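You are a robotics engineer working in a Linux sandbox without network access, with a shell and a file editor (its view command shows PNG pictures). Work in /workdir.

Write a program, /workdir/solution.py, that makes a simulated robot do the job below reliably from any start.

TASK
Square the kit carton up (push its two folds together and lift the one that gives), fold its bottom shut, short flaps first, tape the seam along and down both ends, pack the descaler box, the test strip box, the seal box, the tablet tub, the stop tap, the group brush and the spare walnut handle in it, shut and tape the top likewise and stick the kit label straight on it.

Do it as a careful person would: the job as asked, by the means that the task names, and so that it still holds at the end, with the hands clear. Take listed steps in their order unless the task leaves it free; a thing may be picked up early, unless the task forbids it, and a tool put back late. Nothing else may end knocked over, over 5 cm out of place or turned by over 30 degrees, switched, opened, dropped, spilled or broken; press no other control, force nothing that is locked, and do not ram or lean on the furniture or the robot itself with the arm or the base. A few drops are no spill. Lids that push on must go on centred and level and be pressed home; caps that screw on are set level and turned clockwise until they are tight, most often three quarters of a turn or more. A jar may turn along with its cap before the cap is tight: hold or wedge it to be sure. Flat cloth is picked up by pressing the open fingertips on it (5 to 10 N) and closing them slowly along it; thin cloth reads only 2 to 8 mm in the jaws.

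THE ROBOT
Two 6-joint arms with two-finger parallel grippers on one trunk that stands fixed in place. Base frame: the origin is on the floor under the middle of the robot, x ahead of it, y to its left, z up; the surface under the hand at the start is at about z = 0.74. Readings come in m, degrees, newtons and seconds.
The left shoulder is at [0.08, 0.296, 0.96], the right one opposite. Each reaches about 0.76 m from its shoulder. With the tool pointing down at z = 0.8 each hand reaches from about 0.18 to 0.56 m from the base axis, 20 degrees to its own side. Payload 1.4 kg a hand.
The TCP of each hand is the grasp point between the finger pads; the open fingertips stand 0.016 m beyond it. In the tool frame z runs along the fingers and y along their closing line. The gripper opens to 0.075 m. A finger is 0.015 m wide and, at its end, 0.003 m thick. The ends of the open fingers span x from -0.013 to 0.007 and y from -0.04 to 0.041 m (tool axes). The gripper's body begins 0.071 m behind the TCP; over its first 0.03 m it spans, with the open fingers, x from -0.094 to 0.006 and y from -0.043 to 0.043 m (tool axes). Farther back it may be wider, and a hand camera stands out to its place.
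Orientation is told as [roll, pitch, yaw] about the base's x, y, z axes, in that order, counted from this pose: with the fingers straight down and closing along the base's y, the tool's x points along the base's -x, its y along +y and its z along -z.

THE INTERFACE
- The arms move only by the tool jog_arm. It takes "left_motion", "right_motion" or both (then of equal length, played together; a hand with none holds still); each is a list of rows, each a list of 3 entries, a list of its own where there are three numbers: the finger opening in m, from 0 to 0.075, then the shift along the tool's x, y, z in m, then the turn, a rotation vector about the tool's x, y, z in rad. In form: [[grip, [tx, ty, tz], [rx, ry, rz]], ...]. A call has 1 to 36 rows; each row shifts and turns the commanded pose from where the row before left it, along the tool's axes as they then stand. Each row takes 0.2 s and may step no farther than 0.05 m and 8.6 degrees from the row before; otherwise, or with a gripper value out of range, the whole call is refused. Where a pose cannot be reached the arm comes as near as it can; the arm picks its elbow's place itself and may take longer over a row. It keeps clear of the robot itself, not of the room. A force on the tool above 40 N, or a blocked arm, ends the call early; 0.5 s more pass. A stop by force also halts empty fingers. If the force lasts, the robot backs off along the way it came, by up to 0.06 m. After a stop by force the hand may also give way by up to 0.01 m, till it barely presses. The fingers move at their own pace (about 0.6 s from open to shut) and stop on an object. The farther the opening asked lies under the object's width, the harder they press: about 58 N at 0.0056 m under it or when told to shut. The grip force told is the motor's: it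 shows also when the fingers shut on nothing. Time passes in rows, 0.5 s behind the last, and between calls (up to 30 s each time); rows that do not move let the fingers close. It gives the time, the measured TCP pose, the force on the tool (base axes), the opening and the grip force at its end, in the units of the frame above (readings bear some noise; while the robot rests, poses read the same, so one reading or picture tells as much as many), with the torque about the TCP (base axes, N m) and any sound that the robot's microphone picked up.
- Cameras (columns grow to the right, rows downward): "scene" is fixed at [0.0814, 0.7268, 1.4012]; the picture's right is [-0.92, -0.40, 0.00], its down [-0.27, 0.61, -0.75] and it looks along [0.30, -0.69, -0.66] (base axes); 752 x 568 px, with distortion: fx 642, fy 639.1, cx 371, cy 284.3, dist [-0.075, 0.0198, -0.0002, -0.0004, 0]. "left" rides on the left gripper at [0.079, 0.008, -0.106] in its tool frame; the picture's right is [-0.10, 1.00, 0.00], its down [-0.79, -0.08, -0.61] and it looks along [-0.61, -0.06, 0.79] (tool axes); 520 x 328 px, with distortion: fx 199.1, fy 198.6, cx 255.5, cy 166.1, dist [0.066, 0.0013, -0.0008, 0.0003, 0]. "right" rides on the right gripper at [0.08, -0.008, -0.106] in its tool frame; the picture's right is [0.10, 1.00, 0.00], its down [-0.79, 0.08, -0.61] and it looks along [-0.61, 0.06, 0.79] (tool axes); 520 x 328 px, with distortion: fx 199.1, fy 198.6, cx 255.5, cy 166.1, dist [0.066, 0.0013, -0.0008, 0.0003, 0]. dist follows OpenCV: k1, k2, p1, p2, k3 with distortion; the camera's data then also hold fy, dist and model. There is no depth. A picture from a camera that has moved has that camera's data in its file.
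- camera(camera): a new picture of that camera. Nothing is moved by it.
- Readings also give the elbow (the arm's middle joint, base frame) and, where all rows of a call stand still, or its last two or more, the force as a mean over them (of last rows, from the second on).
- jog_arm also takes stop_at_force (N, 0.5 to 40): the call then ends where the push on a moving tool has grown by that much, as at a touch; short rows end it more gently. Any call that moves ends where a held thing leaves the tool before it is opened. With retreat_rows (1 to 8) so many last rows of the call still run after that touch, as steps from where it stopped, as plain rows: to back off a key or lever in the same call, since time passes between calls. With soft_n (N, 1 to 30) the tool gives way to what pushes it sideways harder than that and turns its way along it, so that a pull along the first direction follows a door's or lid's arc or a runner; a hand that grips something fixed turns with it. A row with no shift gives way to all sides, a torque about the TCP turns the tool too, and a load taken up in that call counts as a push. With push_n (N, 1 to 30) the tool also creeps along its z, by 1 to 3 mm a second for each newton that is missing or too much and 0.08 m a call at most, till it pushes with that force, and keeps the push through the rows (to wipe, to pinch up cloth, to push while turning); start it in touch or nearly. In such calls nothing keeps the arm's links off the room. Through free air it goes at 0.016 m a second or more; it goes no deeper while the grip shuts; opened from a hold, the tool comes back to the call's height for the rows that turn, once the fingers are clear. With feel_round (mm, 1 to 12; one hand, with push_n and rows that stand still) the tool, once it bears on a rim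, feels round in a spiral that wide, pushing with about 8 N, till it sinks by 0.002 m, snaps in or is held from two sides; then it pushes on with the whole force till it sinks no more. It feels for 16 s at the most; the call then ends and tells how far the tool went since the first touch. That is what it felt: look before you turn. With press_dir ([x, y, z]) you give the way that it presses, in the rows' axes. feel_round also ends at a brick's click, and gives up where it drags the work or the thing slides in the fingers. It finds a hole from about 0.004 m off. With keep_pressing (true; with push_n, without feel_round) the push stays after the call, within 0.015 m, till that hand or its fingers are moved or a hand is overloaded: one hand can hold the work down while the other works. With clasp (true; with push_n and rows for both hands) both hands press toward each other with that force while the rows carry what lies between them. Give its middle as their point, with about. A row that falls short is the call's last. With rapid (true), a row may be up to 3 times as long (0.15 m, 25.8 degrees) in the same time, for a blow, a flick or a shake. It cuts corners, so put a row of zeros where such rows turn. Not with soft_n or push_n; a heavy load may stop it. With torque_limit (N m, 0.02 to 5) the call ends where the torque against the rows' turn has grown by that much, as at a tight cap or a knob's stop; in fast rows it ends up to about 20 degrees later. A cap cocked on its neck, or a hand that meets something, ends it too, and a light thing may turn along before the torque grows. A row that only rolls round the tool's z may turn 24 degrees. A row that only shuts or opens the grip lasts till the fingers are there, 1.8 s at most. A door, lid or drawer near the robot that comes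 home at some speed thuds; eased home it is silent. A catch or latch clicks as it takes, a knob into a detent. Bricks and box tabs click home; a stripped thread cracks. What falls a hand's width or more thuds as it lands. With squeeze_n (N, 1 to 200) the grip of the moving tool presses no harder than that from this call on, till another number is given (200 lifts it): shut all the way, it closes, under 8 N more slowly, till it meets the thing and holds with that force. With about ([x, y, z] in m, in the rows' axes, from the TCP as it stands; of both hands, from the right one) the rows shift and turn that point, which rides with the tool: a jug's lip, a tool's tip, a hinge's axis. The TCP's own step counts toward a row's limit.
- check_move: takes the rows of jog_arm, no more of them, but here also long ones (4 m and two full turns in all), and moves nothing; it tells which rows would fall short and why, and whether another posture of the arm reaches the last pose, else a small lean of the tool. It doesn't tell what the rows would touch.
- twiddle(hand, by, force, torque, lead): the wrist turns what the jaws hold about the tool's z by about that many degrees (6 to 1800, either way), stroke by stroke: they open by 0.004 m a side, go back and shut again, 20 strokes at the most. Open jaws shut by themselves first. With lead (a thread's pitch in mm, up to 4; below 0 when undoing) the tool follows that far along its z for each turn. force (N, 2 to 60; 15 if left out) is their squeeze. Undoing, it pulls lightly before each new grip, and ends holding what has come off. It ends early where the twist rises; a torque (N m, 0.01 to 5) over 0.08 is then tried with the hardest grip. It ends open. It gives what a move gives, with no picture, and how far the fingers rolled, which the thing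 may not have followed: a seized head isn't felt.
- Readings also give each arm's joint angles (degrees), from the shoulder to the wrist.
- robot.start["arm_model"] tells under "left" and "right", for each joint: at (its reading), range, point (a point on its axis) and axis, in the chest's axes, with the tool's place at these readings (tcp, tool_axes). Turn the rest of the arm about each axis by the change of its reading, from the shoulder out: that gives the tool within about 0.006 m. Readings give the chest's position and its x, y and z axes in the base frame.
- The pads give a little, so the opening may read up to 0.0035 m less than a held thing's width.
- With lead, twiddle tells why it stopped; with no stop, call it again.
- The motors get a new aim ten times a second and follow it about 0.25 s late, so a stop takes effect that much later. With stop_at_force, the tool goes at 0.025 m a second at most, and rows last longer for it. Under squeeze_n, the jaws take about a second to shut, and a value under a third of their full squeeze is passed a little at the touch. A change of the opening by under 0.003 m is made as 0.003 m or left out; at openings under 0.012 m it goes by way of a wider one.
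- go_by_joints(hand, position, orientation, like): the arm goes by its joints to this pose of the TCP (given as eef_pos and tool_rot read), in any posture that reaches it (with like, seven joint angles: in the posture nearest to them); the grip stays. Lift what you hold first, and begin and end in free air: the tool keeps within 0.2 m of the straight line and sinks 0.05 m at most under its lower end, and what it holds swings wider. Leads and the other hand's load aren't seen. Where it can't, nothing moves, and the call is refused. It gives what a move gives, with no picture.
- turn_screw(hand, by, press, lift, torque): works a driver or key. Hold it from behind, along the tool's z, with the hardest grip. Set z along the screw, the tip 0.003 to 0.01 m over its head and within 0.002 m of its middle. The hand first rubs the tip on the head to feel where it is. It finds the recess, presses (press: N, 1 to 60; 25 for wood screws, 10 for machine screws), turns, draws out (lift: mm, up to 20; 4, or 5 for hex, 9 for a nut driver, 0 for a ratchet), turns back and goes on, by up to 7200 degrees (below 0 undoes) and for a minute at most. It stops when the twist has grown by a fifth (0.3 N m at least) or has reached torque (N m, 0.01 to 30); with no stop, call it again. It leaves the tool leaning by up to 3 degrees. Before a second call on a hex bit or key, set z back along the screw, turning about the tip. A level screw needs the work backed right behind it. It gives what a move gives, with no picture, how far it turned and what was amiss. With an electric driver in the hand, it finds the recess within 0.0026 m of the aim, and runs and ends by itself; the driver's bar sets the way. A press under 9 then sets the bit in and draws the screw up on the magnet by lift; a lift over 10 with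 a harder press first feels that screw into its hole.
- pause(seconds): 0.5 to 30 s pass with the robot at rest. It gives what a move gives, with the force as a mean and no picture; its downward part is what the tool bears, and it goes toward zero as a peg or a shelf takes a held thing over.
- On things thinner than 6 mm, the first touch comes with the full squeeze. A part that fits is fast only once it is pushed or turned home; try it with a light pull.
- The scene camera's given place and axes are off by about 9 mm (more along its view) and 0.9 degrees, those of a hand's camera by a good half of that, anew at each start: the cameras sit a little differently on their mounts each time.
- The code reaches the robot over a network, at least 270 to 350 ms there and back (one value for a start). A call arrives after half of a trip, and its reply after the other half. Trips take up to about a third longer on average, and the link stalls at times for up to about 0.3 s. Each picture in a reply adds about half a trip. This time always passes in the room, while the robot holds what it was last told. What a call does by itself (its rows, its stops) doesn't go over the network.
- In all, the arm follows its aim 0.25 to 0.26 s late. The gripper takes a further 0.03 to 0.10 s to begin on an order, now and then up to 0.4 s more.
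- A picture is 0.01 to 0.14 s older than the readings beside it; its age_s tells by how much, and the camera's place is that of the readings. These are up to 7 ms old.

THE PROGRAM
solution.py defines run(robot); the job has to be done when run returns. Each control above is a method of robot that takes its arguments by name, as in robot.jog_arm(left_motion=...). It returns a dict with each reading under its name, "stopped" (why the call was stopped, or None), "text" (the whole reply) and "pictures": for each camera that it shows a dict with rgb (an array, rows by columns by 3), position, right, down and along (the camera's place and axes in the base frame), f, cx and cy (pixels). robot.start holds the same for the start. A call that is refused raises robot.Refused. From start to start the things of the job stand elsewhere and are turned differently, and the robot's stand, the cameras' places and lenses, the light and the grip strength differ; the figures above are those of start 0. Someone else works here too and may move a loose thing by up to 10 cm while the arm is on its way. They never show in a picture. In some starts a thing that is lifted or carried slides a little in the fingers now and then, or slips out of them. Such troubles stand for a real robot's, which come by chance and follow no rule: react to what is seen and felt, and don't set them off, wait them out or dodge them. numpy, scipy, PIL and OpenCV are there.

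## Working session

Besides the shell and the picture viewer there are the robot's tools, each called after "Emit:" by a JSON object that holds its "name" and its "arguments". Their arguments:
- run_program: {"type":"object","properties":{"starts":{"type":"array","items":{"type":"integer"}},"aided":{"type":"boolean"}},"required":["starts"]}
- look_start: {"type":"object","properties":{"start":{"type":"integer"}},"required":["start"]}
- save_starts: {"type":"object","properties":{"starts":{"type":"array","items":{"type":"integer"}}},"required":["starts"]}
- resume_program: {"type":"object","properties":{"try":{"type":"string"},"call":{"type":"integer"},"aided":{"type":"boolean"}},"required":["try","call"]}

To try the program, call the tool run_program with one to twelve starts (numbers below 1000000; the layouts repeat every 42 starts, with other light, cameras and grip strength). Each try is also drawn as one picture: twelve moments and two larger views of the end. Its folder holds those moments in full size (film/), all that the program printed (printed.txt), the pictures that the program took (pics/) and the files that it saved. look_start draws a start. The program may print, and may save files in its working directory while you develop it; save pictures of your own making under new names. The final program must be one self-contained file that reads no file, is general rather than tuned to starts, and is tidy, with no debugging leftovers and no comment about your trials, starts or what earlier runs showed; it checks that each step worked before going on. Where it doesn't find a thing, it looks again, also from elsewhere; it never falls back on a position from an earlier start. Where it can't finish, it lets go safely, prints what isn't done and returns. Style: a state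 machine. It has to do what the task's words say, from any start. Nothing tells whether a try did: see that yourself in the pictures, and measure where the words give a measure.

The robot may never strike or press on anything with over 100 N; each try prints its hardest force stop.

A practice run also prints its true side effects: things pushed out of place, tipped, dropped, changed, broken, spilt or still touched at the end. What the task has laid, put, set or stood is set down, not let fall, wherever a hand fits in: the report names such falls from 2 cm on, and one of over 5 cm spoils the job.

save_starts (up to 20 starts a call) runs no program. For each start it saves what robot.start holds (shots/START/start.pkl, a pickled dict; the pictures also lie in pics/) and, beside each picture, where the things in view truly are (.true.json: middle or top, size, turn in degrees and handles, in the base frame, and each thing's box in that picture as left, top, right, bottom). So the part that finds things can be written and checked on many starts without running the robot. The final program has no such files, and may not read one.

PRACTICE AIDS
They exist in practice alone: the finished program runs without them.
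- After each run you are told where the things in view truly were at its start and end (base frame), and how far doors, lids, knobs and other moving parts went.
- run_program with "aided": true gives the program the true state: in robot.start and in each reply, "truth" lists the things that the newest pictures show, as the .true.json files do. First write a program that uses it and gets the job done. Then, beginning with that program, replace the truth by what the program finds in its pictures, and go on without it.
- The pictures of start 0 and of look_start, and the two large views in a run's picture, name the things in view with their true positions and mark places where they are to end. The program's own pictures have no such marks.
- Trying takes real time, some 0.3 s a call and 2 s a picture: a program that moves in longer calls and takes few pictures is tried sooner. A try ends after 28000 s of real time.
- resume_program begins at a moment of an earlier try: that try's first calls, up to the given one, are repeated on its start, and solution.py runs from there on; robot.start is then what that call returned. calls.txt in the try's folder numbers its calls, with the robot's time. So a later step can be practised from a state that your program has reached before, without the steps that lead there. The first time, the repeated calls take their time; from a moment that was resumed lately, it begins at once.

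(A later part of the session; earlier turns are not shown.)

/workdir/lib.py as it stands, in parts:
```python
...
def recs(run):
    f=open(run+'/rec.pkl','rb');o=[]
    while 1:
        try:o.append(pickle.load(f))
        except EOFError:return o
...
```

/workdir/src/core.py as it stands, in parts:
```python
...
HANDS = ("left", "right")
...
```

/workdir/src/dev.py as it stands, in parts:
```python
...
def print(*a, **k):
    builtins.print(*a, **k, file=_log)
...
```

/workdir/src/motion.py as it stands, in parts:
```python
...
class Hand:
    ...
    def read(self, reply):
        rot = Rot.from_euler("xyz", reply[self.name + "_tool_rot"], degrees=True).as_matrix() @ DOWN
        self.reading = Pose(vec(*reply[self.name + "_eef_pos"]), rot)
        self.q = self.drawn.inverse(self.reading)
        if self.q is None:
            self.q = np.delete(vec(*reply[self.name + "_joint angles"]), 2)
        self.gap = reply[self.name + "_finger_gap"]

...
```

```bash
cd /workdir; cat src/dev.py | head -200; cat tr.py
```

```text
import builtins, sys, pickle, os, traceback, time
_log = open("log.txt", "w", buffering=1)
def print(*a, **k):
    builtins.print(*a, **k, file=_log)
np.set_printoptions(suppress=True,linewidth=200,precision=4)
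def start_no(): return int(os.path.basename(os.getcwd()).split('start')[-1].split('_')[0])
TRUTH={};FRESH=set();NCALL=[0]
def show(rig,tag="",*hands):
    s=f"{NCALL[0]} {rig.reply['time_s']:.0f}s {tag}"
    for h in hands:
        P=h.pose;s+=f" | {h.name[0]} {P.p.round(3)} off{((P.p-h.aim.p)*1000).round(0).astype(int)} {angle_between(P.R,h.aim.R):.0f}d g{h.gap*1000:.0f}"
    print(s,rig.heard.strip(),parts());rig.heard=""
def theta():
    w=[TRUTH[n]['now'] if 'back' not in n else 180-TRUTH[n]['now'] for n in FRESH if n.endswith(' wall')]
    return w[0] if w else None
def parts():
    T=TRUTH;s=""
    if 'kit carton' in FRESH: t=T['kit carton'];s+=f"y{t['yaw']:.0f} t{t['tilt']:.0f} "
    if theta() is not None: s+=f"th={theta():.0f} "
    for n in sorted(FRESH):
        if 'flap' in n and abs(T[n]['now'])>=2: s+="".join(w[0] for w in n.split()[2:4])+f"={T[n]['now']:.0f} "
    return s
_rec=open("rec.pkl","wb");_take=Rig.take
def _dtake(self,reply):
    NCALL[0]+=1
    if 'truth' in reply: FRESH.clear();FRESH.update(t['name'] for t in reply['truth']);TRUTH.update({t['name']:t for t in reply['truth']})
    if 'out of reach' in reply['text']: print('!!',[l[:150] for l in reply['text'].split('\n') if 'out of reach' in l])
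    r=_take(self,reply)
    pickle.dump(dict(n=NCALL[0],state={h.name:(h.pose.p,h.pose.R,h.aim.p,h.aim.R,h.torque) for h in self.hands.values()},**{k:v for k,v in reply.items() if k not in('pictures','text')}),_rec);_rec.flush()
    return r
Rig.take=_dtake
_play=Rig.play
def _dplay(self,paths,**o):
    for h,P in paths.items():
        k=[h.arm.reach(p) for p in P];i=int(np.argmin(k))
        if k[i]<-4: print('!! reach',NCALL[0],h.name,i,len(P),round(k[i],1),P[i].p.round(3),None if k[i]==-50 else h.arm.inverse(P[i]).round())
    return _play(self,paths,**o)
Rig.play=_dplay
def dump_pictures(pics,name):
    pickle.dump([dict(p.__dict__) for p in pics],open(name,'wb'))
import types as _t
_M=sys.modules['sol']=_t.ModuleType('sol')
for _n,_c in list(globals().items()):
    if isinstance(_c,type) and _c.__module__==__name__: _c.__module__='sol';setattr(_M,_n,_c)
TN={'tape gun':'blue tape gun','label':'kit label'}
def thing_err(t):
    g=TRUTH.get(TN.get(t.name,t.name))
    if not g or t.at is None: return '?'
    e=(t.at-vec(*(g.get('handles') or [g['centre']])[0]))[:2]*1000
    return f"{e[0]:.0f},{e[1]:.0f},{wrap(t.yaw-g['yaw'],180)*(len(t.yaws)>1):.0f}"+(f" TILT{g['tilt']}" if g['tilt']>8 else '')
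def carton_err(c):
    W=np.array([p[0] for p in c.panels()[::3]]);E=[]
    for n in ('kit carton','kit carton left wall','kit carton right wall','kit carton back wall'):
        if n in FRESH: d=W-TRUTH[n]['centre'];E.append(d[norm(d).argmin()]*1000)
    return f"{I(c.at[:2])} y{c.yaw:.0f} s{c.skew:.0f} f{c.folds[0]:.0f}/{c.folds[2]:.0f} err {np.mean(E,0).round().astype(int)} max {norm(E).max():.0f}" if E else f'{c.values} ?'
def _wrap(cls,name,after):
    f=getattr(cls,name)
    def g(self,*a,**k):
        r=f(self,*a,**k);after(self,r,*a,**k);return r
    g.__name__=name;setattr(cls,name,g)
_fitted=Carton.fitted;LASTFIT=[[],0]
def _dfit(self,pictures):
    r=_fitted(self,pictures);LASTFIT[0]=pictures;r[0].__dict__['q']=r[1].agreement;return r
Carton.fitted=_dfit
_see=Watcher.see_carton
def _dsee(self):
    ex=[self.carton,*self.or_else];D=lambda c:{k:v for k,v in c.__dict__.items() if k!='q'}
    try: return _see(self)
    finally:
        print(f"{NCALL[0]} SEE q{self.carton.__dict__.get('q',0):.2f} n{len(LASTFIT[0])}",carton_err(self.carton),parts())
        pickle.dump(dict(pics=[dict(p.__dict__,trust=np.float16(p.trust)) for p in LASTFIT[0]],expected=[D(c) for c in ex],got=D(self.carton),truth={n:TRUTH[n] for n in FRESH}),open(f'see_{NCALL[0]}.pkl','wb'))
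Watcher.see_carton=_dsee
FITS=[Fit(0)]
_wrap(Thing,'fit',lambda s,r,*a:FITS.append(r))
def lastq():
    f=max(FITS,key=lambda f:f.agreement*min(f.views,1));FITS[:]=[Fit(0)];return f'q{f.agreement:.2f} v{f.views:.1f}'
def _spot(self,r,t,pics,*a):
    q=lastq()
    if len(pics)<=10 or not r:
        print(f"{NCALL[0]} spot {t.name[-10:]} {r} {q} {thing_err(t)}")
        if len(pics)<=10: pickle.dump(dict(pics=[dict(p.__dict__) for p in pics],name=t.name,truth={n:TRUTH[n] for n in FRESH}),open(f'spot_{NCALL[0]}.pkl','wb'))
_wrap(Watcher,'spot',_spot)
_wrap(Carrier,'take_up',lambda s,r,h,t,g:print(f"{NCALL[0]} took {r} {h.name[0]} z{g.pose.R[:,2].round(1)} tw{g.twist:.0f} gap{h.gap*1000:.0f}"))
_sd=Carrier.set_down
def _dsd(self,h,*a):
    t=h.holds[0];_sd(self,h,*a);print(f"{NCALL[0]} set {t.at[:2].round(2)} {thing_err(t)}",self.heard.strip());self.heard=''
Carrier.set_down=_dsd
for _n in 'slide break_open push_square roll steer fold_short crease_short bend_long press_long'.split():
    _wrap(Folder,_n,lambda s,r,*a,_n=_n,**k:show(s,_n))
def snapshot(job,state):
    d={k:v for k,v in job.__dict__.items() if k not in('robot','reply','step')}
    pickle.dump((d,state,NCALL[0],dict(TRUTH)),open(f'state_{NCALL[0]}_{state}.pkl','wb'))
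def drive(robot,stop=None,resume=None,first=None,limit=150,troubles=7):
    job=Job(robot);state=job.survey
    if resume:
        if isinstance(resume,dict): resume=resume[start_no()]
        import glob
        d,name,NCALL[0],T=pickle.load(open(sorted(glob.glob('/workdir/runs/%s_start%d/state_%d_*.pkl'%(resume[0],start_no(),resume[1])),key=os.path.getmtime)[-1],'rb'));TRUTH.update(T)
        for new,old in zip([job.gun,job.label,job.leaflet]+job.items,[d['gun'],d['label'],d['leaflet']]+d['items']):
            old.__dict__.update({k:v for k,v in new.__dict__.items() if k not in('at','yaw')})
        d.pop('troubles',0);d.pop('fit',0);d.pop('tape_votes',0)
        if 'or_else' not in d: d.pop('to_do')
        job.__dict__.update(d)
        for h in job.hands.values():
            if h.holds and h.holds[1]: h.holds[1].__dict__.setdefault('width',h.holds[0].width)
        name={'check_tape':'check_flaps'}.get(name,name) if resume[0]<='085' else name
        state=getattr(job,first or (resume[2] if len(resume)>2 else name))
        for h in job.hands.values(): h.__dict__.setdefault('unsure',False)
    count=[0,0]
    def step(state):
        print(f"== {NCALL[0]} {job.reply['time_s']:.0f}s {state.__name__}");snapshot(job,state.__name__)
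        count[0]+=1;count[1]+=state.__name__=='recover'
        if state.__name__==stop or count[0]>limit or count[1]>troubles: return None
        def traced():
            try: return state()
            except (Trouble,robot.Refused): raise
            except Exception: print(traceback.format_exc()[-700:]);raise
        traced.__name__=state.__name__
        was=job.interrupted;nxt=Job.step(job,traced)
        if state==job.recover: job.interrupted=was
        if state.__name__=='survey' and job.bench: print('edges',job.edges,'bench',job.bench.values[:3],carton_err(job.carton),[thing_err(t) for t in job.standing_about()])
        return nxt
    job.step=step
    if not job.work(state): print('GIVE UP');job.work(job.give_up)
    print('to do',job.to_do)
    return job
_wrap(Folder,'pin_down',lambda s,r,o,h:print(f'{NCALL[0]} pin {o:.3f} h{r*1000:.1f} off',((s.left.pose.p-s.left.aim.p)*1000).round().astype(int)))


def true_roller(rig):
    g=TRUTH.get('blue tape gun')
    if 'blue tape gun' not in FRESH or not g.get('handles'): return None
    G=rig.right.pose.R@rig.right.holds[1].pose.R.T;hp=vec(*g['handles'][0]);a=unit(G@vec(0.0937,0.0177,0));b=unit(vec(*g['centre'])-hp)
    return hp+Rot.from_rotvec(np.cross(a,b)).as_matrix()@G@(ROLLER*[1,1,0])
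I=lambda v:' '.join(f'{x*1000:.0f}' for x in v)
_slog=open('stroke.txt','w',buffering=1)
def _stroke(s,r,along,up,pitch,push=0,down=0,pressing=None):
    print=lambda *a:builtins.print(*a,file=_slog)
    t=true_roller(s.rig);t='' if t is None else 'true '+I(seam_axes(s.carton)@(t-s.carton.top))
    w=TRUTH.get('kit carton') if 'kit carton' in FRESH else None
    c=I(seam_axes(s.carton)@(vec(*w['centre'])-s.carton.panels()[0][0])) if w and norm(vec(*w['centre'])-s.carton.panels()[0][0])<.08 else I(seam_axes(s.carton)@(vec(*w['centre'])-s.carton.panels()[6][0])) if w else ''
    print(NCALL[0],f"[{I((along,up))}] a{pitch:.0f} H{push:.0f} V{down:.0f} at {I(r)} {t} g{s.rig.right.gap*1000:.0f} C {c}",s.rig.reply.get('heard') or '')
_wrap(Stroke,'to',_stroke)
def look_ends(job):
    if "DRY" in globals(): return
    c=job.carton
    for h in job.hands.values():
        if h.holds: continue
        P=[view_of(c.top-h.arm.side*0.1*c.along-0.02*Z,d,c.yaw+(0 if h.name=='left' else 180)+a,e,dip=26) for d in(.2,.16) for a in(0,-20,20,-40,40) for e in(40,50,30,60)]
        p,_=job.easiest(range(len(P)),lambda k:{h:[P[k]]},lambda k:k/2000,gap=OPEN);job.swing(h,P[p].opened(OPEN));job.pause(.5)
        cv2.imwrite(f'end_{NCALL[0]}_{h.name}.png',job.picture(h).rgb[::-1,::-1,::-1]);job.park(h)

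def _confirm(t,r,p):
    print(f"{NCALL[0]} conf {t.name[-10:]} {r} {lastq()} {thing_err(t)}")
    if not r: pickle.dump(dict(pics=[dict(q.__dict__) for q in p],name=t.name,at=(t.at,t.yaw),truth={n:TRUTH[n] for n in FRESH}),open(f'conf_{NCALL[0]}.pkl','wb'))
_wrap(Thing,'confirm',_confirm)
_li=Packer.lower_in
def _dli(s,way):
    t,g=s.left.holds;_li(s,way);c=s.carton;A=np.array([c.along,c.across,Z]);T=TRUTH.get(t.name)
    print(NCALL[0],'inside',t.name[-10:],(I(A@(vec(*T['centre'])-c.at)),round(wrap(T['yaw']-c.yaw,180)),T['tilt']) if t.name in FRESH else '?',s.heard.strip());s.heard=''
Packer.lower_in=_dli
_lg=Carrier.let_go
def _dlg(s,h,gap):
    if h.holds and norm(h.pose.p-h.aim.p)>0.006: show(s,'let go',h)
    _lg(s,h,gap)
Carrier.let_go=_dlg
def _label(s,tag):
    g=TRUTH.get('kit label');c=s.carton
    if g: print(NCALL[0],tag,I(np.array([c.along,c.across,Z])@(vec(*g['centre'])-c.top)),g['yaw'],g['foot_top_z'],parts()[:12])
for _n in 'peel_label lay_label wipe_label'.split(): _wrap(Labeller,_n,lambda s,r,*a,_n=_n:_label(s,_n))
_wrap(Labeller,'label_on_top',lambda s,r,p:print(NCALL[0],'label seen',r and (I(np.array([s.carton.along,s.carton.across])@(r[0]-s.carton.top)),round(r[1],1))))
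VOTES=[];_ts=tape_shows
def tape_shows(pictures,*a):
    r=_ts(pictures,*a);VOTES.append(r);LASTFIT[0]=pictures;return r
def _th(s,r):
    print(NCALL[0],'tape',r,[''.join('.T'[int(v)] for v in V) for V in VOTES[-3:]],parts());P=LASTFIT[0]
    pickle.dump(dict(pics=[dict(p.__dict__) for p in P],expected=[],got=s.carton.__dict__,truth={n:TRUTH[n] for n in FRESH}),open(f'tape_{NCALL[0]}.pkl','wb'))
    cv2.imwrite(f'end_{NCALL[0]}.png',np.hstack([p.rgb[::-1,::-1,::-1] for p in P[:-1]] or [P[0].rgb]))
if 'DRY' not in globals(): _wrap(Taper,'tape_holds',_th)

_wrap(Rig,'anchor',lambda s,r,h:show(s,'ANCHOR',h))
_tu=Carrier.take_up
def _dtu(s,h,t,g):
    print(f"{NCALL[0]} take {t.name[-10:]} {h.name[0]} at{t.at[:2].round(2)} el{h.arm.solve(g.at(*g.seat(t)))[2]:.0f} w{g.width*1000:.0f} lean{np.degrees(np.arcsin(g.pose.R[2,0])):.0f} tilt{np.degrees(np.arcsin(g.pose.R[2,1])):.0f}")
    return _tu(s,h,t,g)
Carrier.take_up=_dtu
_sg=Rig.set_grip
def _dsg(s,h,gap,**o):
    _sg(s,h,gap,**o)
    if gap==0 and 'squeeze_n' in o: show(s,'shut',h)
Rig.set_grip=_dsg
"""tr.py RUN A B [l|r]: tips, offsets and forces of calls A..B"""
exec(open('/workdir/lib.py').read())
run=glob.glob('/workdir/runs/'+sys.argv[1])[0];a,b=int(sys.argv[2]),int(sys.argv[3]);hs=sys.argv[4] if len(sys.argv)>4 else 'lr'
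for r in recs(run):
    if a<=r['n']<=b:
        T={t['name']:t for t in r.get('truth',[])};s=str(r['n'])
        for h in HANDS:
            if h[0] in hs:
                L=r['state'][h];tip=L[0]+0.016*L[1][:,2];atip=L[2]+0.016*L[3][:,2]
                s+=f" {h[0]} {(tip*1000).round().astype(int)} off{((tip-atip)*1000).round().astype(int)} F{np.round(r[h+'_contact_force']).astype(int)} g{r[h+'_finger_gap']*1000:.0f}"
        s+=' '+' '.join(f"{n.split()[2][0]}{np.round(np.array(T[n]['centre'])*1000).astype(int)}" for n in T if n.endswith(' wall') or n=='kit carton ')[:60]
        s+=' '+str([T[n]['now'] if 'back' not in n else 180-T[n]['now'] for n in T if n.endswith(' wall')][:1])+' '+str(r.get('heard') or '')
        print(' '.join(s.split()))
```

```bash
cd /workdir; cat src/core.py; cat lib.py | head -60
```

```text
import re
from collections import Counter
from contextlib import suppress
from dataclasses import dataclass, replace
from itertools import islice, product

import cv2
import numpy as np
from scipy import sparse
from scipy.optimize import least_squares
from scipy.spatial.transform import Rotation as Rot

# ---------------------------------------------------------------- geometry

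X, Y, Z = np.eye(3)
DOWN = np.diag([-1.0, 1.0, -1.0])
HANDS = ("left", "right")
SIDE = {"left": 1.0, "right": -1.0}
OTHER = {"left": "right", "right": "left"}
TABLE = 0.74
FINGERTIP = 0.016
OPEN = 0.075


class Trouble(Exception):
    """A step did not work."""


def vec(*a):
    return np.array(a, float)


def norm(v, **options):
    return np.linalg.norm(v, axis=-1, **options)


def unit(v):
    return np.asarray(v, float) / norm(v, keepdims=True)


def sin(degrees):
    return np.sin(np.radians(degrees))


def cos(degrees):
    return np.cos(np.radians(degrees))


def turn(axis, degrees):
    return Rot.from_rotvec(unit(axis) * np.radians(degrees)).as_matrix()


def rotvec(R):
    return Rot.from_matrix(R).as_rotvec()


def angle_between(Ra, Rb):
    return np.degrees(norm(rotvec(Ra.T @ Rb)))


def wrap(degrees, period=360.0):
    return (degrees + period / 2) % period - period / 2


def heading(degrees):
    return vec(cos(degrees), sin(degrees), 0)


def bearing(v):
    return np.degrees(np.arctan2(v[1], v[0]))


def on_table(p, height=0.0):
    return vec(p[0], p[1], TABLE + height)


def tool_axes(z, x):
    """Tool frame with the fingers along z and its x as near to the given x as can be."""
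    z = unit(z)
    x = unit(x - np.dot(x, z) * z)
    return np.column_stack([x, np.cross(z, x), z])


@dataclass(frozen=True, eq=False)
class Pose:
    """A place and axes for the TCP, with the finger opening (None: as it is) and the wrench that the
    hand is to exert there (force, and torque about the TCP)."""
    p: np.ndarray
    R: np.ndarray
    grip: float = None
    wrench: np.ndarray = 0.0

    def __add__(self, shift):
        return replace(self, p=self.p + shift)

    def __sub__(self, shift):
        return self + -shift

    def ahead(self, distance):
        return self + distance * self.R[:, 2]

    def opened(self, gap):
        return replace(self, grip=gap)

    def pushing(self, force, at=None):
        at = self.tip if at is None else at
        return replace(self, wrench=self.wrench + np.r_[force, np.cross(at - self.p, force)])

    def slack(self):
        return Pose(self.p, self.R)

    @property
    def tip(self):
        return self.p + FINGERTIP * self.R[:, 2]


def tip_at(tip, R):
    return Pose(tip - FINGERTIP * R[:, 2], R)


def line(a, b, step=0.03, turn_step=7.0, count=None):
    """Poses from a (left out) to b on a straight line."""
    rv = rotvec(a.R.T @ b.R)
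    n = count or int(np.ceil(max(norm(b.p - a.p) / step, np.degrees(norm(rv)) / turn_step, 1)))
    return [Pose(a.p + k * (b.p - a.p), a.R @ Rot.from_rotvec(k * rv).as_matrix(), b.grip,
                 a.wrench + k * (b.wrench - a.wrench)) for k in np.arange(1, n + 1) / n]


# ---------------------------------------------------------------- arm kinematics

UPPER, FORE, FORE_BEND, LINK = 0.264, np.hypot(0.245, 0.06), np.arctan2(0.06, 0.245), 0.0743
WRIST_TO_TCP = vec(0.044, 0, 0.166)
LOW, HIGH = vec(-148, -88, 24, -88, 2, -118), vec(173, 118, 175, 88, 178, 118)
STIFFNESS = np.radians(vec(80, 80, 80, 10, 10, 10))     # of the motors, N m per degree
GIVE = vec(0, 0.055, 0.02, 0.35, 1.05, 0.8)             # behind the motors, degrees per N m
FRICTION = vec(0.11, 0.31, 0.25, 0.35, 0.25, 0.2)       # degrees that a joint stays behind


class Arm:
    """Kinematics of an arm as drawn. Joint angles are in degrees, one set or rows of them."""

    def __init__(self, hand):
        self.side = SIDE[hand]
        self.base = vec(0.06, 0.3 * self.side, 0.96)

    def chain(self, q):
        """The TCP's place and axes, and a point on each joint's axis with that axis."""
        s = self.side
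        a = np.radians(q).T[..., None]
        out = np.cos(a[0]) * X - s * np.sin(a[0]) * Y
        normal = s * np.sin(a[0]) * X + np.cos(a[0]) * Y
        way = lambda t: np.sin(t) * out + np.cos(t) * Z
        shoulder = self.base + 0.02 * out
        elbow = shoulder + UPPER * way(a[1])
        knuckle = elbow + FORE * way(a[1] + a[2] - FORE_BEND)
        pitch = a[1] + a[2] + a[3]
        link, x0 = way(pitch), way(pitch + np.pi / 2)
        wrist = knuckle + LINK * link
        swing = s * (a[4] - np.pi / 2)
        z = np.cos(swing) * link + np.sin(swing) * normal
        y0 = np.cos(swing) * normal - np.sin(swing) * link
        x = np.cos(a[5]) * x0 - s * np.sin(a[5]) * y0
        y = np.cos(a[5]) * y0 + s * np.sin(a[5]) * x0
        R = np.stack([x, y, z], -1)
        points = np.stack([self.base + 0 * out, shoulder, elbow, knuckle, wrist, wrist], -2)
        axes = np.stack([0 * out - s * Z, normal, normal, normal, -s * x0, -s * z], -2)
        return wrist + R @ WRIST_TO_TCP, R, points, axes

    def forward(self, q):
        return Pose(*self.chain(q)[:2])

    def inverse(self, pose):
        """Joint angles for a pose, limits not heeded; None beyond the arm's length."""
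        s, R = self.side, pose.R
        w = pose.p - R @ WRIST_TO_TCP - self.base
        out = heading(bearing(w))
        z = R[:, 2]
        swing = np.arcsin(np.clip(z[1] * out[0] - z[0] * out[1], -1, 1))
        pitch = np.arctan2(z @ out, z[2]) % (2 * np.pi)
        r = w @ out - 0.02 - LINK * np.sin(pitch)
        h = w[2] - LINK * np.cos(pitch)
        c = (r * r + h * h - UPPER ** 2 - FORE ** 2) / (2 * UPPER * FORE)
        if abs(c) > 1:
            return None
        bend = np.arccos(c)
        lift = np.arctan2(r, h) - np.arctan2(FORE * np.sin(bend), UPPER + FORE * np.cos(bend))
        elbow = bend + FORE_BEND
        x0 = np.cos(pitch) * out - np.sin(pitch) * Z
        roll = np.arctan2(s * (R[:, 1] @ x0), R[:, 0] @ x0)
        return vec(-s * bearing(w), np.degrees(lift), np.degrees(elbow), wrap(np.degrees(pitch - lift - elbow)),
                   90 + s * np.degrees(swing), np.degrees(roll))

    def jacobian(self, q):
        """Shift of the TCP and turn of the tool per radian, a row for each joint."""
        p, _, points, axes = self.chain(q)
        return np.hstack([np.cross(axes, p - points), axes])

    def weight(self, q):
        """The torque of the arm's own weight on each joint."""
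        p, R, points, axes = Arm.chain(self, q)
        middles = np.stack([points[..., 1:3, :].mean(-2), points[..., 2:4, :].mean(-2), points[..., 3, :],
                            points[..., 4, :], p + R @ vec(-0.035, 0, -0.11)], -2)
        borne = np.triu(np.ones((6, 6)))[:, 1:] * vec(11.8, 8.3, 4.4, 3.4, 8.8)
        levers = borne @ middles - borne.sum(1)[:, None] * points
        return axes[..., 1] * levers[..., 0] - axes[..., 0] * levers[..., 1]


class TrueArm(Arm):
    """The arm as it really moves for given motor angles: its joints are offset and sag, its foot is shifted."""

    def __init__(self, hand, offset=0.0, shift=0.0):
        super().__init__(hand)
        self.base = self.base + shift
        self.offset = offset

    def chain(self, q):
        return super().chain(q + self.offset + GIVE * self.weight(q))

    def inverse(self, pose):
        q = super().inverse(pose)
        return None if q is None else q - self.offset - GIVE * self.weight(q - self.offset)

    def reach(self, pose):
        """Degrees left to the nearest joint limit or to the stretched arm; below 0 when out of reach."""
        q = self.inverse(pose)
        return -50.0 if q is None else min((q - LOW).min(), (HIGH - q).min())

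    def solve(self, pose):
        """Motor angles for the pose or for the nearest one allowed; the place counts more than the turn."""
        q, inward = self.inverse(pose), pose
        if q is not None and (q > LOW + 1).all() and (q < HIGH - 1).all():
            return q
        while q is None:
            inward = inward + 0.02 * unit(self.base - inward.p + pose.R @ WRIST_TO_TCP)
            q = self.inverse(inward)

        def miss(q):
            got = self.forward(q)
            return np.r_[(got.p - pose.p) * 10, rotvec(got.R @ pose.R.T)]
        return least_squares(miss, np.clip(q, LOW + 1.01, HIGH - 1.01), bounds=(LOW + 1, HIGH - 1), xtol=1e-5).x


import pickle,sys,time,json,glob,os
for _f in open('/workdir/src/ORDER').read().split(): exec(open(f'/workdir/src/{_f}').read())
np.set_printoptions(suppress=True,linewidth=200,precision=3)
def load_pics(f):
    out=[]
    for d in pickle.load(open(f,'rb')):
        p=Picture.__new__(Picture);p.__dict__.update(d);out.append(p)
    return out
def recs(run):
    f=open(run+'/rec.pkl','rb');o=[]
    while 1:
        try:o.append(pickle.load(f))
        except EOFError:return o
def truths(run,upto=10**9):
    T={}
    for r in recs(run):
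        if r['n']<=upto: T.update({t['name']:t for t in r.get('truth',[])})
    return T
def save(name,im): cv2.imwrite(f'/workdir/tmp/{name}.png',np.ascontiguousarray(im[...,::-1]).astype(np.uint8))
def old_survey(s):
    run=f'/workdir/runs/069_start{s}';Rr=[r for r in recs(run)];P=[]
    for d in pickle.load(open(run+'/survey.pkl','rb')):
        shot=dict(rgb=d['rgb'],f=d['focus'][0],fy=d['focus'][1],cx=d['centre'][0],cy=d['centre'][1],dist=d['dist'],position=d['place'],right=d['axes'][:,0],down=d['axes'][:,1],along=d['axes'][:,2])
        H={h:Hand(h,Rr[1]) for h in HANDS};h=None
        if d['name']!='scene':
            h=H[d['name']];R=d['axes']@d['mount'][1].T;h.reading=Pose(d['place']-R@d['mount'][0],R);h.q=d['q']
        p=Picture(shot,h)
        for o in H.values():
            if o is not h:
                if o.name=='left' or h is None or True: m,r=o.balls(o.arm.solve(Pose(vec(0.27,0.42*o.arm.side,0.99),DOWN)));p.hide(m[0],r)
        P.append(p)
    for n in('scene','left','right'):
        t=table_tone([p for p in P if p.name==n])
        for p in P:
            if p.name==n: classify(p,t)
    return P,truths(run,101)
COL=np.array([(120,200,160),(0,100,0),(0,60,255),(255,255,0),(255,120,0),(170,130,80),(150,150,0),(255,170,120),(255,0,0),(110,40,20),(0,0,0),(255,255,255),(160,160,160),(90,0,90)],np.uint8)
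class _R: pass
def fake(s,cls=None):
    """a job that knows layout s from truth"""
    sys.path.insert(0,'/workdir');from lay import things
    r=_R();r.start=pickle.load(open(f'/workdir/shots/{s}/start.pkl','rb'));J=(cls or Folder)(r);T=things(s)
    c=T['kit carton'];J.carton=Carton(on_table(c['centre']),c['yaw'])
    for t,n in [(J.gun,'blue tape gun'),(J.label,'kit label'),(J.leaflet,'leaflet')]+[(t,t.name) for t in J.items]:
        if n in T: t.at=on_table(T[n].get('handles',[T[n]['centre']])[0]);t.yaw=T[n]['yaw']
    nx={1:.23,2:.23,6:.28,8:.135,14:.23,16:.145}.get(s,.2);J.edges=(vec(nx,-.72),vec(nx+.68,.54))
    return J
def fake2(s):
    J=fake(s,Job);c=J.carton
    if J.gun.at is None: J.gun.at=on_table((J.label.at[0]-0.3,min(c.at[1]-0.43,-0.42)));J.gun.yaw=0
    nx=J.edges[0][0] if s in(1,2,6,8,14,16) else min(J.label.at[0]-0.41,0.28);J.edges=(vec(nx,-.75),vec(nx+.68,.54))
    if J.leaflet.at is None: J.leaflet.at=on_table((nx+.6,.06));J.leaflet.yaw=-90
    return J
def draw(J,zones=()):
    im=np.full((270,420,3),255,np.uint8);px=lambda P:np.int32(np.c_[180-P[:,1]*300,280-P[:,0]*300])
    hull=lambda b:cv2.convexHull(px(rim(b)))
    cv2.rectangle(im,*px(np.array(J.edges)).tolist(),(200,240,220),-1)
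    cv2.fillPoly(im,[hull(J.carton.block())],(210,170,120))
    for z in zones: cv2.polylines(im,[hull(z)],True,(150,150,150))
    for t,col in zip(J.items+[J.label,J.gun,J.leaflet],[(0,130,0),(255,120,0),(220,220,0),(0,80,255),(255,0,0),(0,0,0),(130,50,30),(180,180,180),(60,120,200),(220,220,220)]):
```

```bash
cd /workdir; for s in 46 48 15 1 2 3 5 8 10 11 14 17; do echo "-- $s"; grep -E 'ANCHOR|!! reach' runs/088_start$s/log.txt | cut -c1-120 | head -14; done
```

```text
-- 46
44 66s ANCHOR | l [0.448 0.015 0.979] off[ 14 -12   2] 5d g75  y-89 t0 th=2 
!! reach 344 right 6 7 -50.0 [ 0.425 -0.088  1.06 ] None
!! reach 345 right 0 4 -4.8 [ 0.425 -0.088  1.046] [25. 40. 34. 93. 76.  4.]
-- 48
!! reach 313 right 4 5 -11.7 [ 0.401 -0.131  1.06 ] [ 18.  36.  39. 100.  74.   1.]
!! reach 314 right 0 4 -6.5 [ 0.401 -0.131  1.046] [18. 33. 47. 94. 74.  1.]
!! reach 346 left 7 8 -50.0 [0.44  0.032 1.058] None
!! reach 347 left 0 4 -7.1 [0.439 0.031 1.043] [ 31.  49.  19.  95.  71. -30.]
456 817s ANCHOR | l [0.269 0.421 0.987] off[-1  1 -3] 0d g50 rip   rip  rip      rip   rip       rip rip rip rip rip y-3
!! reach 552 left 10 18 -8.3 [0.46  0.048 0.976] [19. 59. 22. 96. 63. 50.]
!! reach 589 left 2 4 -50.0 [0.482 0.072 0.988] None
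-- 15
!! reach 336 right 4 5 -10.5 [ 0.393 -0.096  1.06 ] [23. 36. 38. 99. 72. -0.]
!! reach 338 right 0 4 -5.1 [ 0.393 -0.096  1.046] [23. 33. 46. 93. 72. -0.]
!! reach 540 right 19 20 -6.6 [ 0.418 -0.198  0.95 ] [-11.  53.  76.  95.  14.  12.]
-- 1
!! reach 346 right 6 7 -50.0 [ 0.437 -0.071  1.06 ] None
!! reach 347 right 0 4 -50.0 [ 0.437 -0.071  1.046] None
!! reach 777 right 6 7 -50.0 [ 0.478 -0.067  0.976] None
779 1416s ANCHOR | r [ 0.5   -0.057  0.975] off[22 10 -1] 7d g45  y-52 t90 th=89 rb=90 
!! reach 779 right 0 1 -50.0 [ 0.478 -0.067  0.976] None
-- 2
63 95s ANCHOR | r [ 0.448 -0.016  0.974] off[14 11 -3] 4d g75  th=2 
!! reach 337 right 6 7 -50.0 [ 0.434 -0.07   1.06 ] None
!! reach 338 right 0 4 -11.3 [ 0.434 -0.07   1.046] [27. 49. 16. 99. 74. -1.]
!! reach 764 right 5 6 -50.0 [ 0.487 -0.068  0.976] None
766 1411s ANCHOR | r [ 0.511 -0.056  0.97 ] off[25 12 -6] 9d g45  y-51 t90 th=88 rb=90 
!! reach 766 right 0 1 -50.0 [ 0.487 -0.068  0.976] None
!! reach 767 right 0 4 -50.0 [ 0.487 -0.068  0.962] None
-- 3
!! reach 381 right 4 5 -8.3 [ 0.394 -0.097  1.06 ] [24. 35. 40. 96. 74. -3.]
-- 5
!! reach 350 right 6 7 -50.0 [ 0.414 -0.09   1.06 ] None
!! reach 351 right 0 4 -12.3 [ 0.414 -0.09   1.046] [ 26.  45.  25. 100.  77.  -8.]
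-- 8
!! reach 318 left 15 16 -14.9 [0.438 0.3   0.902] [-24.  66.  65. 103.  21.  -9.]
!! reach 319 right 19 20 -4.2 [ 0.411 -0.053  0.902] [ 13.  36. 135. -58.  30. 122.]
!! reach 320 left 0 3 -11.3 [0.438 0.295 0.879] [-23.  69.  66.  99.  19. -14.]
!! reach 321 left 0 8 -4.6 [0.436 0.282 0.832] [-22.  74.  66.  93.  15. -23.]
!! reach 322 right 4 22 -4.7 [ 0.414 -0.055  0.898] [ 12.  37. 133. -52.  28. 123.]
!! reach 348 right 6 7 -50.0 [ 0.423 -0.076  1.06 ] None
!! reach 349 right 0 4 -4.7 [ 0.423 -0.076  1.046] [26. 41. 33. 93. 75.  5.]
!! reach 770 right 5 6 -50.0 [ 0.471 -0.067  0.976] None
-- 10
!! reach 340 right 6 7 -50.0 [ 0.437 -0.075  1.06 ] None
!! reach 342 right 0 4 -50.0 [ 0.437 -0.075  1.046] None
693 1286s ANCHOR | l [0.255 0.232 0.85 ] off[1 0 1] 0d g74  y-91 t90 th=90 bb=90 
!! reach 754 right 5 6 -50.0 [ 0.483 -0.069  0.976] None
756 1406s ANCHOR | r [ 0.503 -0.058  0.975] off[21 11 -1] 8d g45  y-51 t90 th=90 rb=90 
!! reach 756 right 0 1 -50.0 [ 0.483 -0.069  0.976] None
!! reach 758 right 0 4 -4.8 [ 0.483 -0.069  0.962] [ 25.  59.  19.  89.  72. -15.]
-- 11
63 98s ANCHOR | r [ 0.448 -0.013  0.974] off[15 14 -3] 4d g75  y-87 t0 th=2 
!! reach 338 right 6 7 -50.0 [ 0.432 -0.065  1.06 ] None
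!! reach 339 right 0 4 -50.0 [ 0.432 -0.065  1.046] None
!! reach 398 left 2 3 -50.0 [ 0.421 -0.034  1.047] None
!! reach 500 left 3 4 -8.9 [0.47  0.071 1.002] [13. 56. 29. 97. 56. 68.]
!! reach 757 right 5 6 -50.0 [ 0.482 -0.062  0.976] None
759 1428s ANCHOR | r [ 0.499 -0.054  0.969] off[17  8 -7] 7d g44  y-51 t90 th=89 rb=90 
!! reach 759 right 0 1 -50.0 [ 0.482 -0.062  0.976] None
!! reach 760 right 0 4 -50.0 [ 0.482 -0.062  0.962] None
-- 14
63 100s ANCHOR | r [ 0.462 -0.004  0.978] off[29 23  1] 9d g75  th=2 
207 369s ANCHOR | r [0.433 0.111 0.792] off[ 46 -29  -6] 4d g31  th=2 
215 378s ANCHOR | r [0.433 0.113 0.794] off[ 57 -27 -30] 3d g46  th=2 
!! reach 363 right 6 7 -50.0 [ 0.442 -0.077  1.06 ] None
365 670s ANCHOR | r [ 0.472 -0.063  1.063] off[30 15  3] 11d g45  y-61 t90 th=90 
!! reach 365 right 0 1 -50.0 [ 0.442 -0.077  1.06 ] None
!! reach 788 right 5 6 -50.0 [ 0.493 -0.066  0.976] None
790 1491s ANCHOR | r [ 0.531 -0.049  0.983] off[38 17  7] 14d g45  y-51 t90 th=89 lb=90 rb=90 
!! reach 790 right 0 1 -50.0 [ 0.493 -0.066  0.976] None
!! reach 791 right 0 4 -50.0 [ 0.493 -0.066  0.962] None
952 1761s ANCHOR | r [ 0.424 -0.595  0.8  ] off[-4  1 -9] 2d g22 rip   snap, rip  rip            rip        snap y-38 t9
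-- 17
!! reach 349 right 6 7 -50.0 [ 0.426 -0.076  1.06 ] None
!! reach 815 right 5 6 -50.0 [ 0.484 -0.067  0.976] None
817 1481s ANCHOR | r [ 0.506 -0.056  0.975] off[22 11 -1] 8d g45  y-51 t90 th=89 lb=90 rb=90 
!! reach 817 right 0 1 -50.0 [ 0.484 -0.067  0.976] None
!! reach 819 right 0 4 -50.0 [ 0.484 -0.067  0.962] None
```

```bash
cd /workdir; cat > tmp/fs1.py <<'E'
exec(open('/workdir/lib.py').read())
import re as _re
for s in (46,48,15,1,2,3,5,8,10,11,14,17):
    run=f'/workdir/runs/088_start{s}';R={r['n']:r for r in recs(run)};log=open(run+'/log.txt').read()
    off=lambda n,h:((R[n]['state'][h][0]-R[n]['state'][h][2])*1000).round().astype(int)
    for m,c in zip(_re.finditer(r'^(\d+) \d+s fold_short (.*)',log,_re.M),_re.finditer(r'^(\d+) \d+s crease_short',log,_re.M)):
        n=int(m.group(1));k=int(c.group(1))
        print(s,n,'ready',off(n-4,'left'),off(n-4,'right'),'end',off(n-2,'left'),off(n-2,'right'),'| crease',off(k-2,'left')[2],off(k-2,'right')[2],off(k-1,'left')[2],off(k-1,'right')[2],[round(R[k-1][h+'_finger_gap']*1000) for h in HANDS], ' '.join(_re.findall(r'[lr]\w=\S+',m.group(2))))
E
python3 tmp/fs1.py
```

```text
46 349 ready [ 0 -1 -3] [-1 -2  0] end [-3  5 -2] [ 0 -5 -4] | crease -1 -3 0 -2 [20, 21] lb=75 rb=76
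46 772 ready [0 0 0] [ 0  0 -1] end [-3  9 -3] [ 9  1 -2] | crease -1 -3 -1 -2 [20, 22] lt=78 rb=90 rt=74
48 318 ready [-1  2  0] [-1  0 -2] end [-3  6 -1] [ 4 -2 -4] | crease -2 -1 0 -2 [21, 20] lb=86 rb=77
48 845 ready [ 0  0 -2] [0 2 2] end [-1  8 -1] [ 9 -2 -4] | crease 1 -6 0 -6 [18, 24] lt=78 rt=75
15 342 ready [0 1 0] [-4  0 -3] end [-2  4 -1] [ 4 -2 -5] | crease 0 -2 0 -2 [21, 22] lb=75 rb=75
15 751 ready [ 2  2 -1] [-2  3  2] end [5 4 6] [ 7  0 -5] | crease -1 -5 0 -5 [24, 22] lt=72 rb=90 rt=75
1 351 ready [ 0  1 -1] [ 2  2 -7] end [-2  7 -2] [ 3 -6 -7] | crease -1 -3 0 -3 [21, 23] lb=77 rb=75
1 786 ready [-1  1 -2] [22 10  0] end [-5 10 -1] [ 8 -1 -6] | crease 0 -7 0 -5 [20, 23] lt=78 rb=90 rt=75
2 342 ready [ 0 -1 -2] [10  6 -2] end [-5  3 -2] [ 4 -6 -5] | crease -1 -2 1 -1 [21, 21] lb=76 rb=76
2 771 ready [-1  1 -2] [26 12 -3] end [-3  7 -2] [ 8 -3 -5] | crease -1 -4 -1 -5 [21, 25] lt=76 rb=90 rt=76
3 386 ready [-1  1  0] [-3 -2 -4] end [-3  6  0] [ 1 -1 -4] | crease 0 -4 -1 -3 [20, 22] lb=75 rb=75
3 915 ready [-1  0 -1] [-2  1  1] end [-3  8  0] [10  2 -3] | crease 0 -5 0 -5 [21, 23] lb=90 lt=75 rb=90 rt=76
5 355 ready [-2  1  1] [-2  2 -5] end [-5  4  0] [ 0 -2 -5] | crease -1 -3 1 -2 [20, 23] lb=74 rb=75
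5 741 ready [-1  1 -1] [-1  1 -1] end [-2  7  0] [10  2 -3] | crease -2 -7 0 -7 [20, 24] lt=75 rb=90 rt=75
8 353 ready [ 0  0 -1] [-1  1 -6] end [-5  3 -1] [ 3 -3 -5] | crease -1 -3 0 -3 [21, 23] lb=81 rb=75
8 775 ready [ 1 -1 -1] [ 0  3 -4] end [-2  7 -1] [11 -1 -4] | crease 1 -6 0 -6 [19, 24] lt=76 rb=90 rt=76
10 346 ready [1 1 1] [11  7 -4] end [-3  5  0] [ 1 -4 -6] | crease -2 -6 0 -5 [23, 24] lb=76 rb=75
10 762 ready [ 0 -1 -2] [21 11 -1] end [1 6 1] [ 7 -2 -5] | crease -3 -4 -3 -4 [23, 23] lt=77 rb=90 rt=73
11 343 ready [ 1 -2 -1] [10  6 -7] end [-3  6 -3] [ 4 -3 -5] | crease -1 -9 -1 -9 [21, 25] lb=76 rb=77
11 764 ready [ 0 -2  0] [17  8 -6] end [-5  7 -3] [11 -2 -2] | crease 0 -6 1 -6 [22, 24] lb=90 lt=78 rt=77
14 370 ready [ 0 -1  1] [30 15  2] end [-6  5  0] [ 1 -6 -7] | crease 0 -5 -1 -4 [21, 23] lb=84 rb=76
14 796 ready [2 1 0] [-2  0 -6] end [ -1 -10  38] [  8 -10  14] | crease 32 28 41 36 [4, 6] lb=90 lt=-3 rb=90
17 354 ready [ 1  2 -1] [11  5  2] end [-3  6 -1] [ 4 -5 -6] | crease -1 -2 -1 -4 [21, 21] lb=76 rb=75
17 823 ready [-1  0 -1] [22 11 -1] end [-4  7 -1] [ 9 -1 -5] | crease 0 -8 0 -7 [20, 24] lb=90 lt=76 rb=90 rt=76
```

```bash
cd /workdir; cat src/tape.py; grep -n -B3 -A12 '^45[0-9]' runs/088_start48/stroke.txt | head -50
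```

```text
# ---------------------------------------------------------------- taping

ROLLER, ROLLER_RADIUS = vec(0.235, -0.033, 0.023), 0.0115      # in the gun's axes, as it sags in the jaws
SEAM_END = LENGTH / 2 + BOARD / 2
TAIL = 0.055


def gun_grasp(gun):
    return replace(grasp_of(gun, 0, 6), gap=0.06)


def seam_axes(carton):
    """The way that the tape is drawn, the side that the right hand is on, and up."""
    return np.array([-carton.along, -carton.across, Z])


def gun_pose(carton, grasp, place, pitch, force=np.zeros(3)):
    """The right hand with the gun's roller at a place in the seam's axes, the handle raised by `pitch`."""
    way, side, _ = axes = seam_axes(carton)
    nose = -cos(pitch) * way - sin(pitch) * Z
    G, roller = np.column_stack([nose, np.cross(side, nose), side]), carton.top + place @ axes
    return Pose(roller + G @ (grasp.pose.p - ROLLER), G @ grasp.pose.R).pushing(force @ axes, roller)


def seam_hold(carton, height=0.0, down=0.0, along=0.0):
    """The left hand's open fingers, one on each long flap."""
    pose = tip_at(carton.top + 0.005 * carton.along + height * Z, flap_axes(carton.across, carton.along, 0, 28))
    return pose.pushing(along * carton.along - down * Z)


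def side_hold(carton, height=0.0, down=0.0, along=0.0):
    """The left hand's fingers on the far long flap, beside the gun's way."""
    u, w = carton.along, carton.across
    pose = tip_at(carton.top - 0.02 * u + 0.06 * w + height * Z, tool_axes(-Z - 0.58 * w + 0.25 * u, -w))
    return pose.pushing(along * u - down * Z)


def unpressed(carton):
    """The carton before its long flaps are pressed, which turns an empty one a little."""
    return replace(carton, yaw=carton.yaw - 5 * (not carton.shut))


def tape_shows(pictures, points, normal, across):
    """For each point on a face of the carton: whether most pictures that show it well have it in another colour
    than the board on both sides, or else whether none shows it."""
    patches = points[:, None] + vec(-0.008, 0.008, -0.055, -0.04, 0.04, 0.055)[:, None] * across
    votes = np.zeros(len(points))
    for picture in pictures:
        red, blue = (picture.sample(np.float32(tones(picture)[..., k]), patches) for k in (0, 1))
        taped = np.hypot(*(hue[:, :2].mean(1) - np.median(hue[:, 2:], 1) for hue in (red, blue))) > 0.07
        seen = (picture.sample(np.float32(showing(picture, "cardboard", "tape", "orange", "walnut", "brass", "black")), patches) > 0.99).all(1)
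        votes += seen * (unit(picture.place - points) @ normal > 0.33) * np.where(taped, 1, -0.9)
    return votes >= 0


class Stroke:
    """Leads the gun's roller over the carton. The wrist is soft, so each step makes up for what the last fell short."""

    def __init__(self, rig):
        self.rig, self.carton, self.grasp = rig, rig.carton, rig.right.holds[1]
        self.lead = np.zeros(3)

    def place(self):
        pose = self.rig.right.pose
        roller = pose.p + pose.R @ self.grasp.pose.R.T @ (ROLLER - self.grasp.pose.p)
        return seam_axes(self.carton) @ (roller - self.carton.top)

    def to(self, along, up, pitch, push=0.0, down=0.0, pressing=None):
        """One step, with a force along the seam and one downward. On the axis `pressing` the carton sets the place."""
        wanted = vec(along, 0, up)
        pose = gun_pose(self.carton, self.grasp, wanted + self.lead, pitch, vec(push, 0, -down))
        self.rig.move(self.rig.right, pose, step=0.012, turn_step=5, carrying=True)
        miss = wanted - self.place()
        if pressing is not None:
            miss[pressing] = -0.8 * self.lead[pressing]
        self.lead = np.clip(self.lead + 0.6 * miss, -0.04, 0.04)
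        return self.place()

    def on_top(self, along, up, pitch, push, down):
        """One step on the carton's top; returns the roller's height."""
        height = self.to(along, up, pitch, push, down, pressing=2)[2]
        if height < -0.012:
            raise Trouble("the roller has slipped off the top")
        return height


class Taper(Folder):
    """The robot with the tape gun."""

    def taping_spot(self):
        """The spot that the carton can be slid to by a flap and where a stroke is easiest."""
        wall, grasp = SEAM_END + ROLLER_RADIUS, gun_grasp(self.gun)
        places = ((-wall - 0.04, -TAIL, 106), (-wall, 0.012, 104), (wall - 0.02, 0.012, 34), (wall, -0.035, 32), (wall + 0.04, -TAIL, 62))

        def paths(spot):
            before = unpressed(spot)
            return {self.left: [seam_hold(spot, 0.08), seam_hold(spot), *[side_hold(spot)] * 3, long_pinch(before, 1, 29, -0.02),
                                long_push(self.left, before, 20) + 0.02 * (Z + spot.across)],
                    self.right: [gun_pose(spot, grasp, vec(along, 0, up), pitch) for along, up, pitch in places] + [parked(self.right)] * 2}
        best = on_table((0.455 if self.carton.shut else 0.44, 0))
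        held, self.right.held = self.right.held, balls_of(self.gun, grasp)
        try:
            return self.easiest(self.spots(range(-50, -25, 3)), paths, lambda spot: norm(spot.at - best) / 5 + abs(spot.yaw + 32) / 700,
                                without=["carton"], touch=0.02)[0]
        finally:
            self.right.held = held

    def tape_up_the_end(self, stroke):
        """Rolls the tape up the right end and over its edge. The force is eased there, or the roller would leap."""
        carton, left, wall = self.carton, self.left, -SEAM_END - ROLLER_RADIUS
        self.swing(self.right, gun_pose(carton, stroke.grasp, vec(wall - 0.04, 0, -0.04), 106), carrying=True)
        self.swing(left, seam_hold(carton, 0.085).opened(0.06))
        self.settle(left, within=0.003)
        self.move(left, seam_hold(carton, 0.045), seam_hold(carton, 0.02, 6), seam_hold(carton, 0, 14), step=0.008)
        for short in (0.025, 0.025, 0.005):
            stroke.to(wall - short, -TAIL, 106)
        stroke.to(wall, -TAIL, 106, 3, pressing=0)
        self.move(left, seam_hold(carton, 0, 16, 4))
        wall = stroke.to(wall, -TAIL, 106, 7, pressing=0)[0]
        for up in steps(-TAIL, 0.012, 0.0065):
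            if stroke.to(wall, up, 106, np.interp(up, (-0.024, -0.008), (7, 2)), pressing=0)[0] > wall + 0.005:
                break
        self.move(left, seam_hold(carton, 0, 16))
        for along in (0.016, *[0.026] * 5):
            if stroke.to(wall + along, 0.008, 102, 1, 1, 2)[0] > wall + 0.023:
                break
        for along, down in ((0.026, 4), (0.026, 8), (0.032, 9), (0.042, 10)):
            stroke.on_top(wall + along, 0.008, 106 - 280 * along, 2, down)
        return wall + along

    def tape_along(self, stroke, first):
        """Moves the holding hand aside and rolls the tape along the seam; returns the roller's height."""
        carton, left = self.carton, self.left
        self.move(left, left.pose + 0.01 * Z, left.pose + 0.04 * Z - 0.02 * carton.along, step=0.02)
        self.move(left, side_hold(carton, 0.03).opened(0.03), side_hold(carton), side_hold(carton, 0, 14), step=0.015)
        top = stroke.place()[2]
        for along in (*steps(first, 0.095, 0.018), 0.101, 0.107):
            height = stroke.on_top(along, top, np.interp(along, (first, 0.09), (92, 34)), 2, 7)
            top = max(height, top - 0.002)
        return top

    def tape_down_the_end(self, stroke, top):
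        """Rolls the tape over the left edge and down that end, and tips the gun so that its blade cuts."""
        carton, left, r = self.carton, self.left, ROLLER_RADIUS
        self.move(left, side_hold(carton, 0, 16, -3))
        top = min(top, stroke.to(0.105, top, 32, 1.5, 1, 2)[2] + 0.001)
        for along in steps(0.105, SEAM_END + 0.03, 0.004):
            wall, _, height = stroke.to(along, top, 32, 1.5, 1, 2)
            if height < top - 0.005:
                break
        for _ in range(8):
            wall, _, height = stroke.to(wall + 0.003, min(height - 0.009, top - r), 32, 1, 1)
            if height < top - r - 0.001:
                break
        for push in (0, -3, -7):
            wall = stroke.to(wall, top - r - 0.008, 32, push, 1, 0)[0]
        for up in steps(top - r - 0.008, top - r - TAIL + 0.008, 0.008):
            stroke.to(wall, up, 32, -7, 2, 0)
        self.heard = ""
        for pitch in (41, 49, 56, 63, 70):
            stroke.to(wall + max(0.0, 0.0314 * cos(112.5 - pitch) - r), up, pitch, -6, pressing=0)
            if "snap" in self.heard:
                break
        self.move(left, side_hold(carton, 0, 16))
        stroke.to(wall + 0.04, up, pitch)
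        self.move(left, left.pose + 0.01 * Z, left.pose + 0.05 * Z + 0.03 * carton.across, step=0.02)

    def tape_holds(self):
        """Looks at both ends of the carton; tells whether tape lies down them and all along the seam."""
        carton, pictures = self.carton, []
        u, w = carton.along, carton.across
        for hand in self.hands.values():
            s = hand.arm.side
            poses = {view: view_of(carton.top - s * SEAM_END * u - 0.02 * Z, view[0], bearing(s * u) + view[1], view[2], dip=26)
                     for view in product((0.2, 0.24, 0.17), range(-60, 61, 15), (35, 45, 55))}
            view, ease = self.easiest(poses, lambda view: {hand: [poses[view]]}, gap=OPEN,
                                      cost=lambda view: (1 - cos(view[1]) * cos(view[2])) / 25 + abs(view[0] - 0.2) / 10)
            if ease > 0.012:
                self.swing(hand, poses[view].opened(OPEN))
                self.pause(0.5)
                pictures.append(self.picture(hand))
        pictures.append(self.picture())
        seam = tape_shows(pictures, carton.top + np.linspace(-0.11, 0.11, 23)[:, None] * u, Z, w)
        ends = [tape_shows(pictures, carton.top + s * (SEAM_END + BOARD / 2) * u - steps(0.01, 0.038, 0.007)[:, None] * Z, s * u, w)
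                for s in (-1, 1)]
        return seam.all() and np.all(ends)

    def draw_tape(self):
        """Holds the long flaps down and draws one strip up the right end, along the seam and down the left end."""
        stroke, self.or_else = Stroke(self), [replace(self.carton, folds=(90.0,) * 4)]
        self.tape_down_the_end(stroke, self.tape_along(stroke, self.tape_up_the_end(stroke)))
        self.carton, self.or_else = self.or_else[0], [self.carton]


24-447 [-64 16] a81 H2 V7 at -67 -1 17 true -65 1 11 g22 C -3 2 -1 rip
25-448 [-46 17] a76 H2 V7 at -49 -3 17 true -48 -0 11 g22 C -3 2 -1 rip
26-449 [-29 17] a70 H2 V7 at -34 -2 18 true -33 -1 11 g22 C -3 2 -1 rip
27:450 [-11 18] a65 H2 V7 at -14 -2 19 true -13 0 11 g22 C -3 2 -1 rip
28-527 [-158 -55] a106 H0 V0 at -158 1 -59 true -158 1 -63 g22 C -1 -1 -1 
29-528 [-158 -55] a106 H0 V0 at -158 1 -58 true -157 2 -60 g22 C -1 -1 -1 
30-529 [-138 -55] a106 H0 V0 at -138 0 -54 true -137 2 -57 g22 C -1 -1 -1 
31-530 [-134 -55] a106 H3 V0 at -139 0 -54 true -137 2 -58 g22 C -1 -1 -1 
32-532 [-134 -55] a106 H7 V0 at -140 -0 -56 true -137 2 -57 g22 C -1 -1 -1 
33-533 [-140 -49] a106 H7 V0 at -141 0 -50 true -138 2 -54 g22 C -1 -1 -1 
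34-534 [-140 -43] a106 H7 V0 at -141 0 -47 true -138 5 -50 g22 C -1 -1 -1 rip
35-535 [-140 -37] a106 H7 V0 at -141 1 -40 true -138 5 -43 g22 C -1 -1 -1 
36-536 [-140 -31] a106 H7 V0 at -141 1 -31 true -138 3 -33 g22 C -1 -1 -1 rip
37-537 [-140 -25] a106 H7 V0 at -141 1 -24 true -137 4 -26 g22 C -1 -1 -1 
38-538 [-140 -18] a106 H5 V0 at -140 1 -17 true -138 4 -20 g22 C -1 -1 -1 rip
39-539 [-140 -12] a106 H3 V0 at -139 -1 -11 true -137 4 -15 g22 C -1 -1 -1 
```

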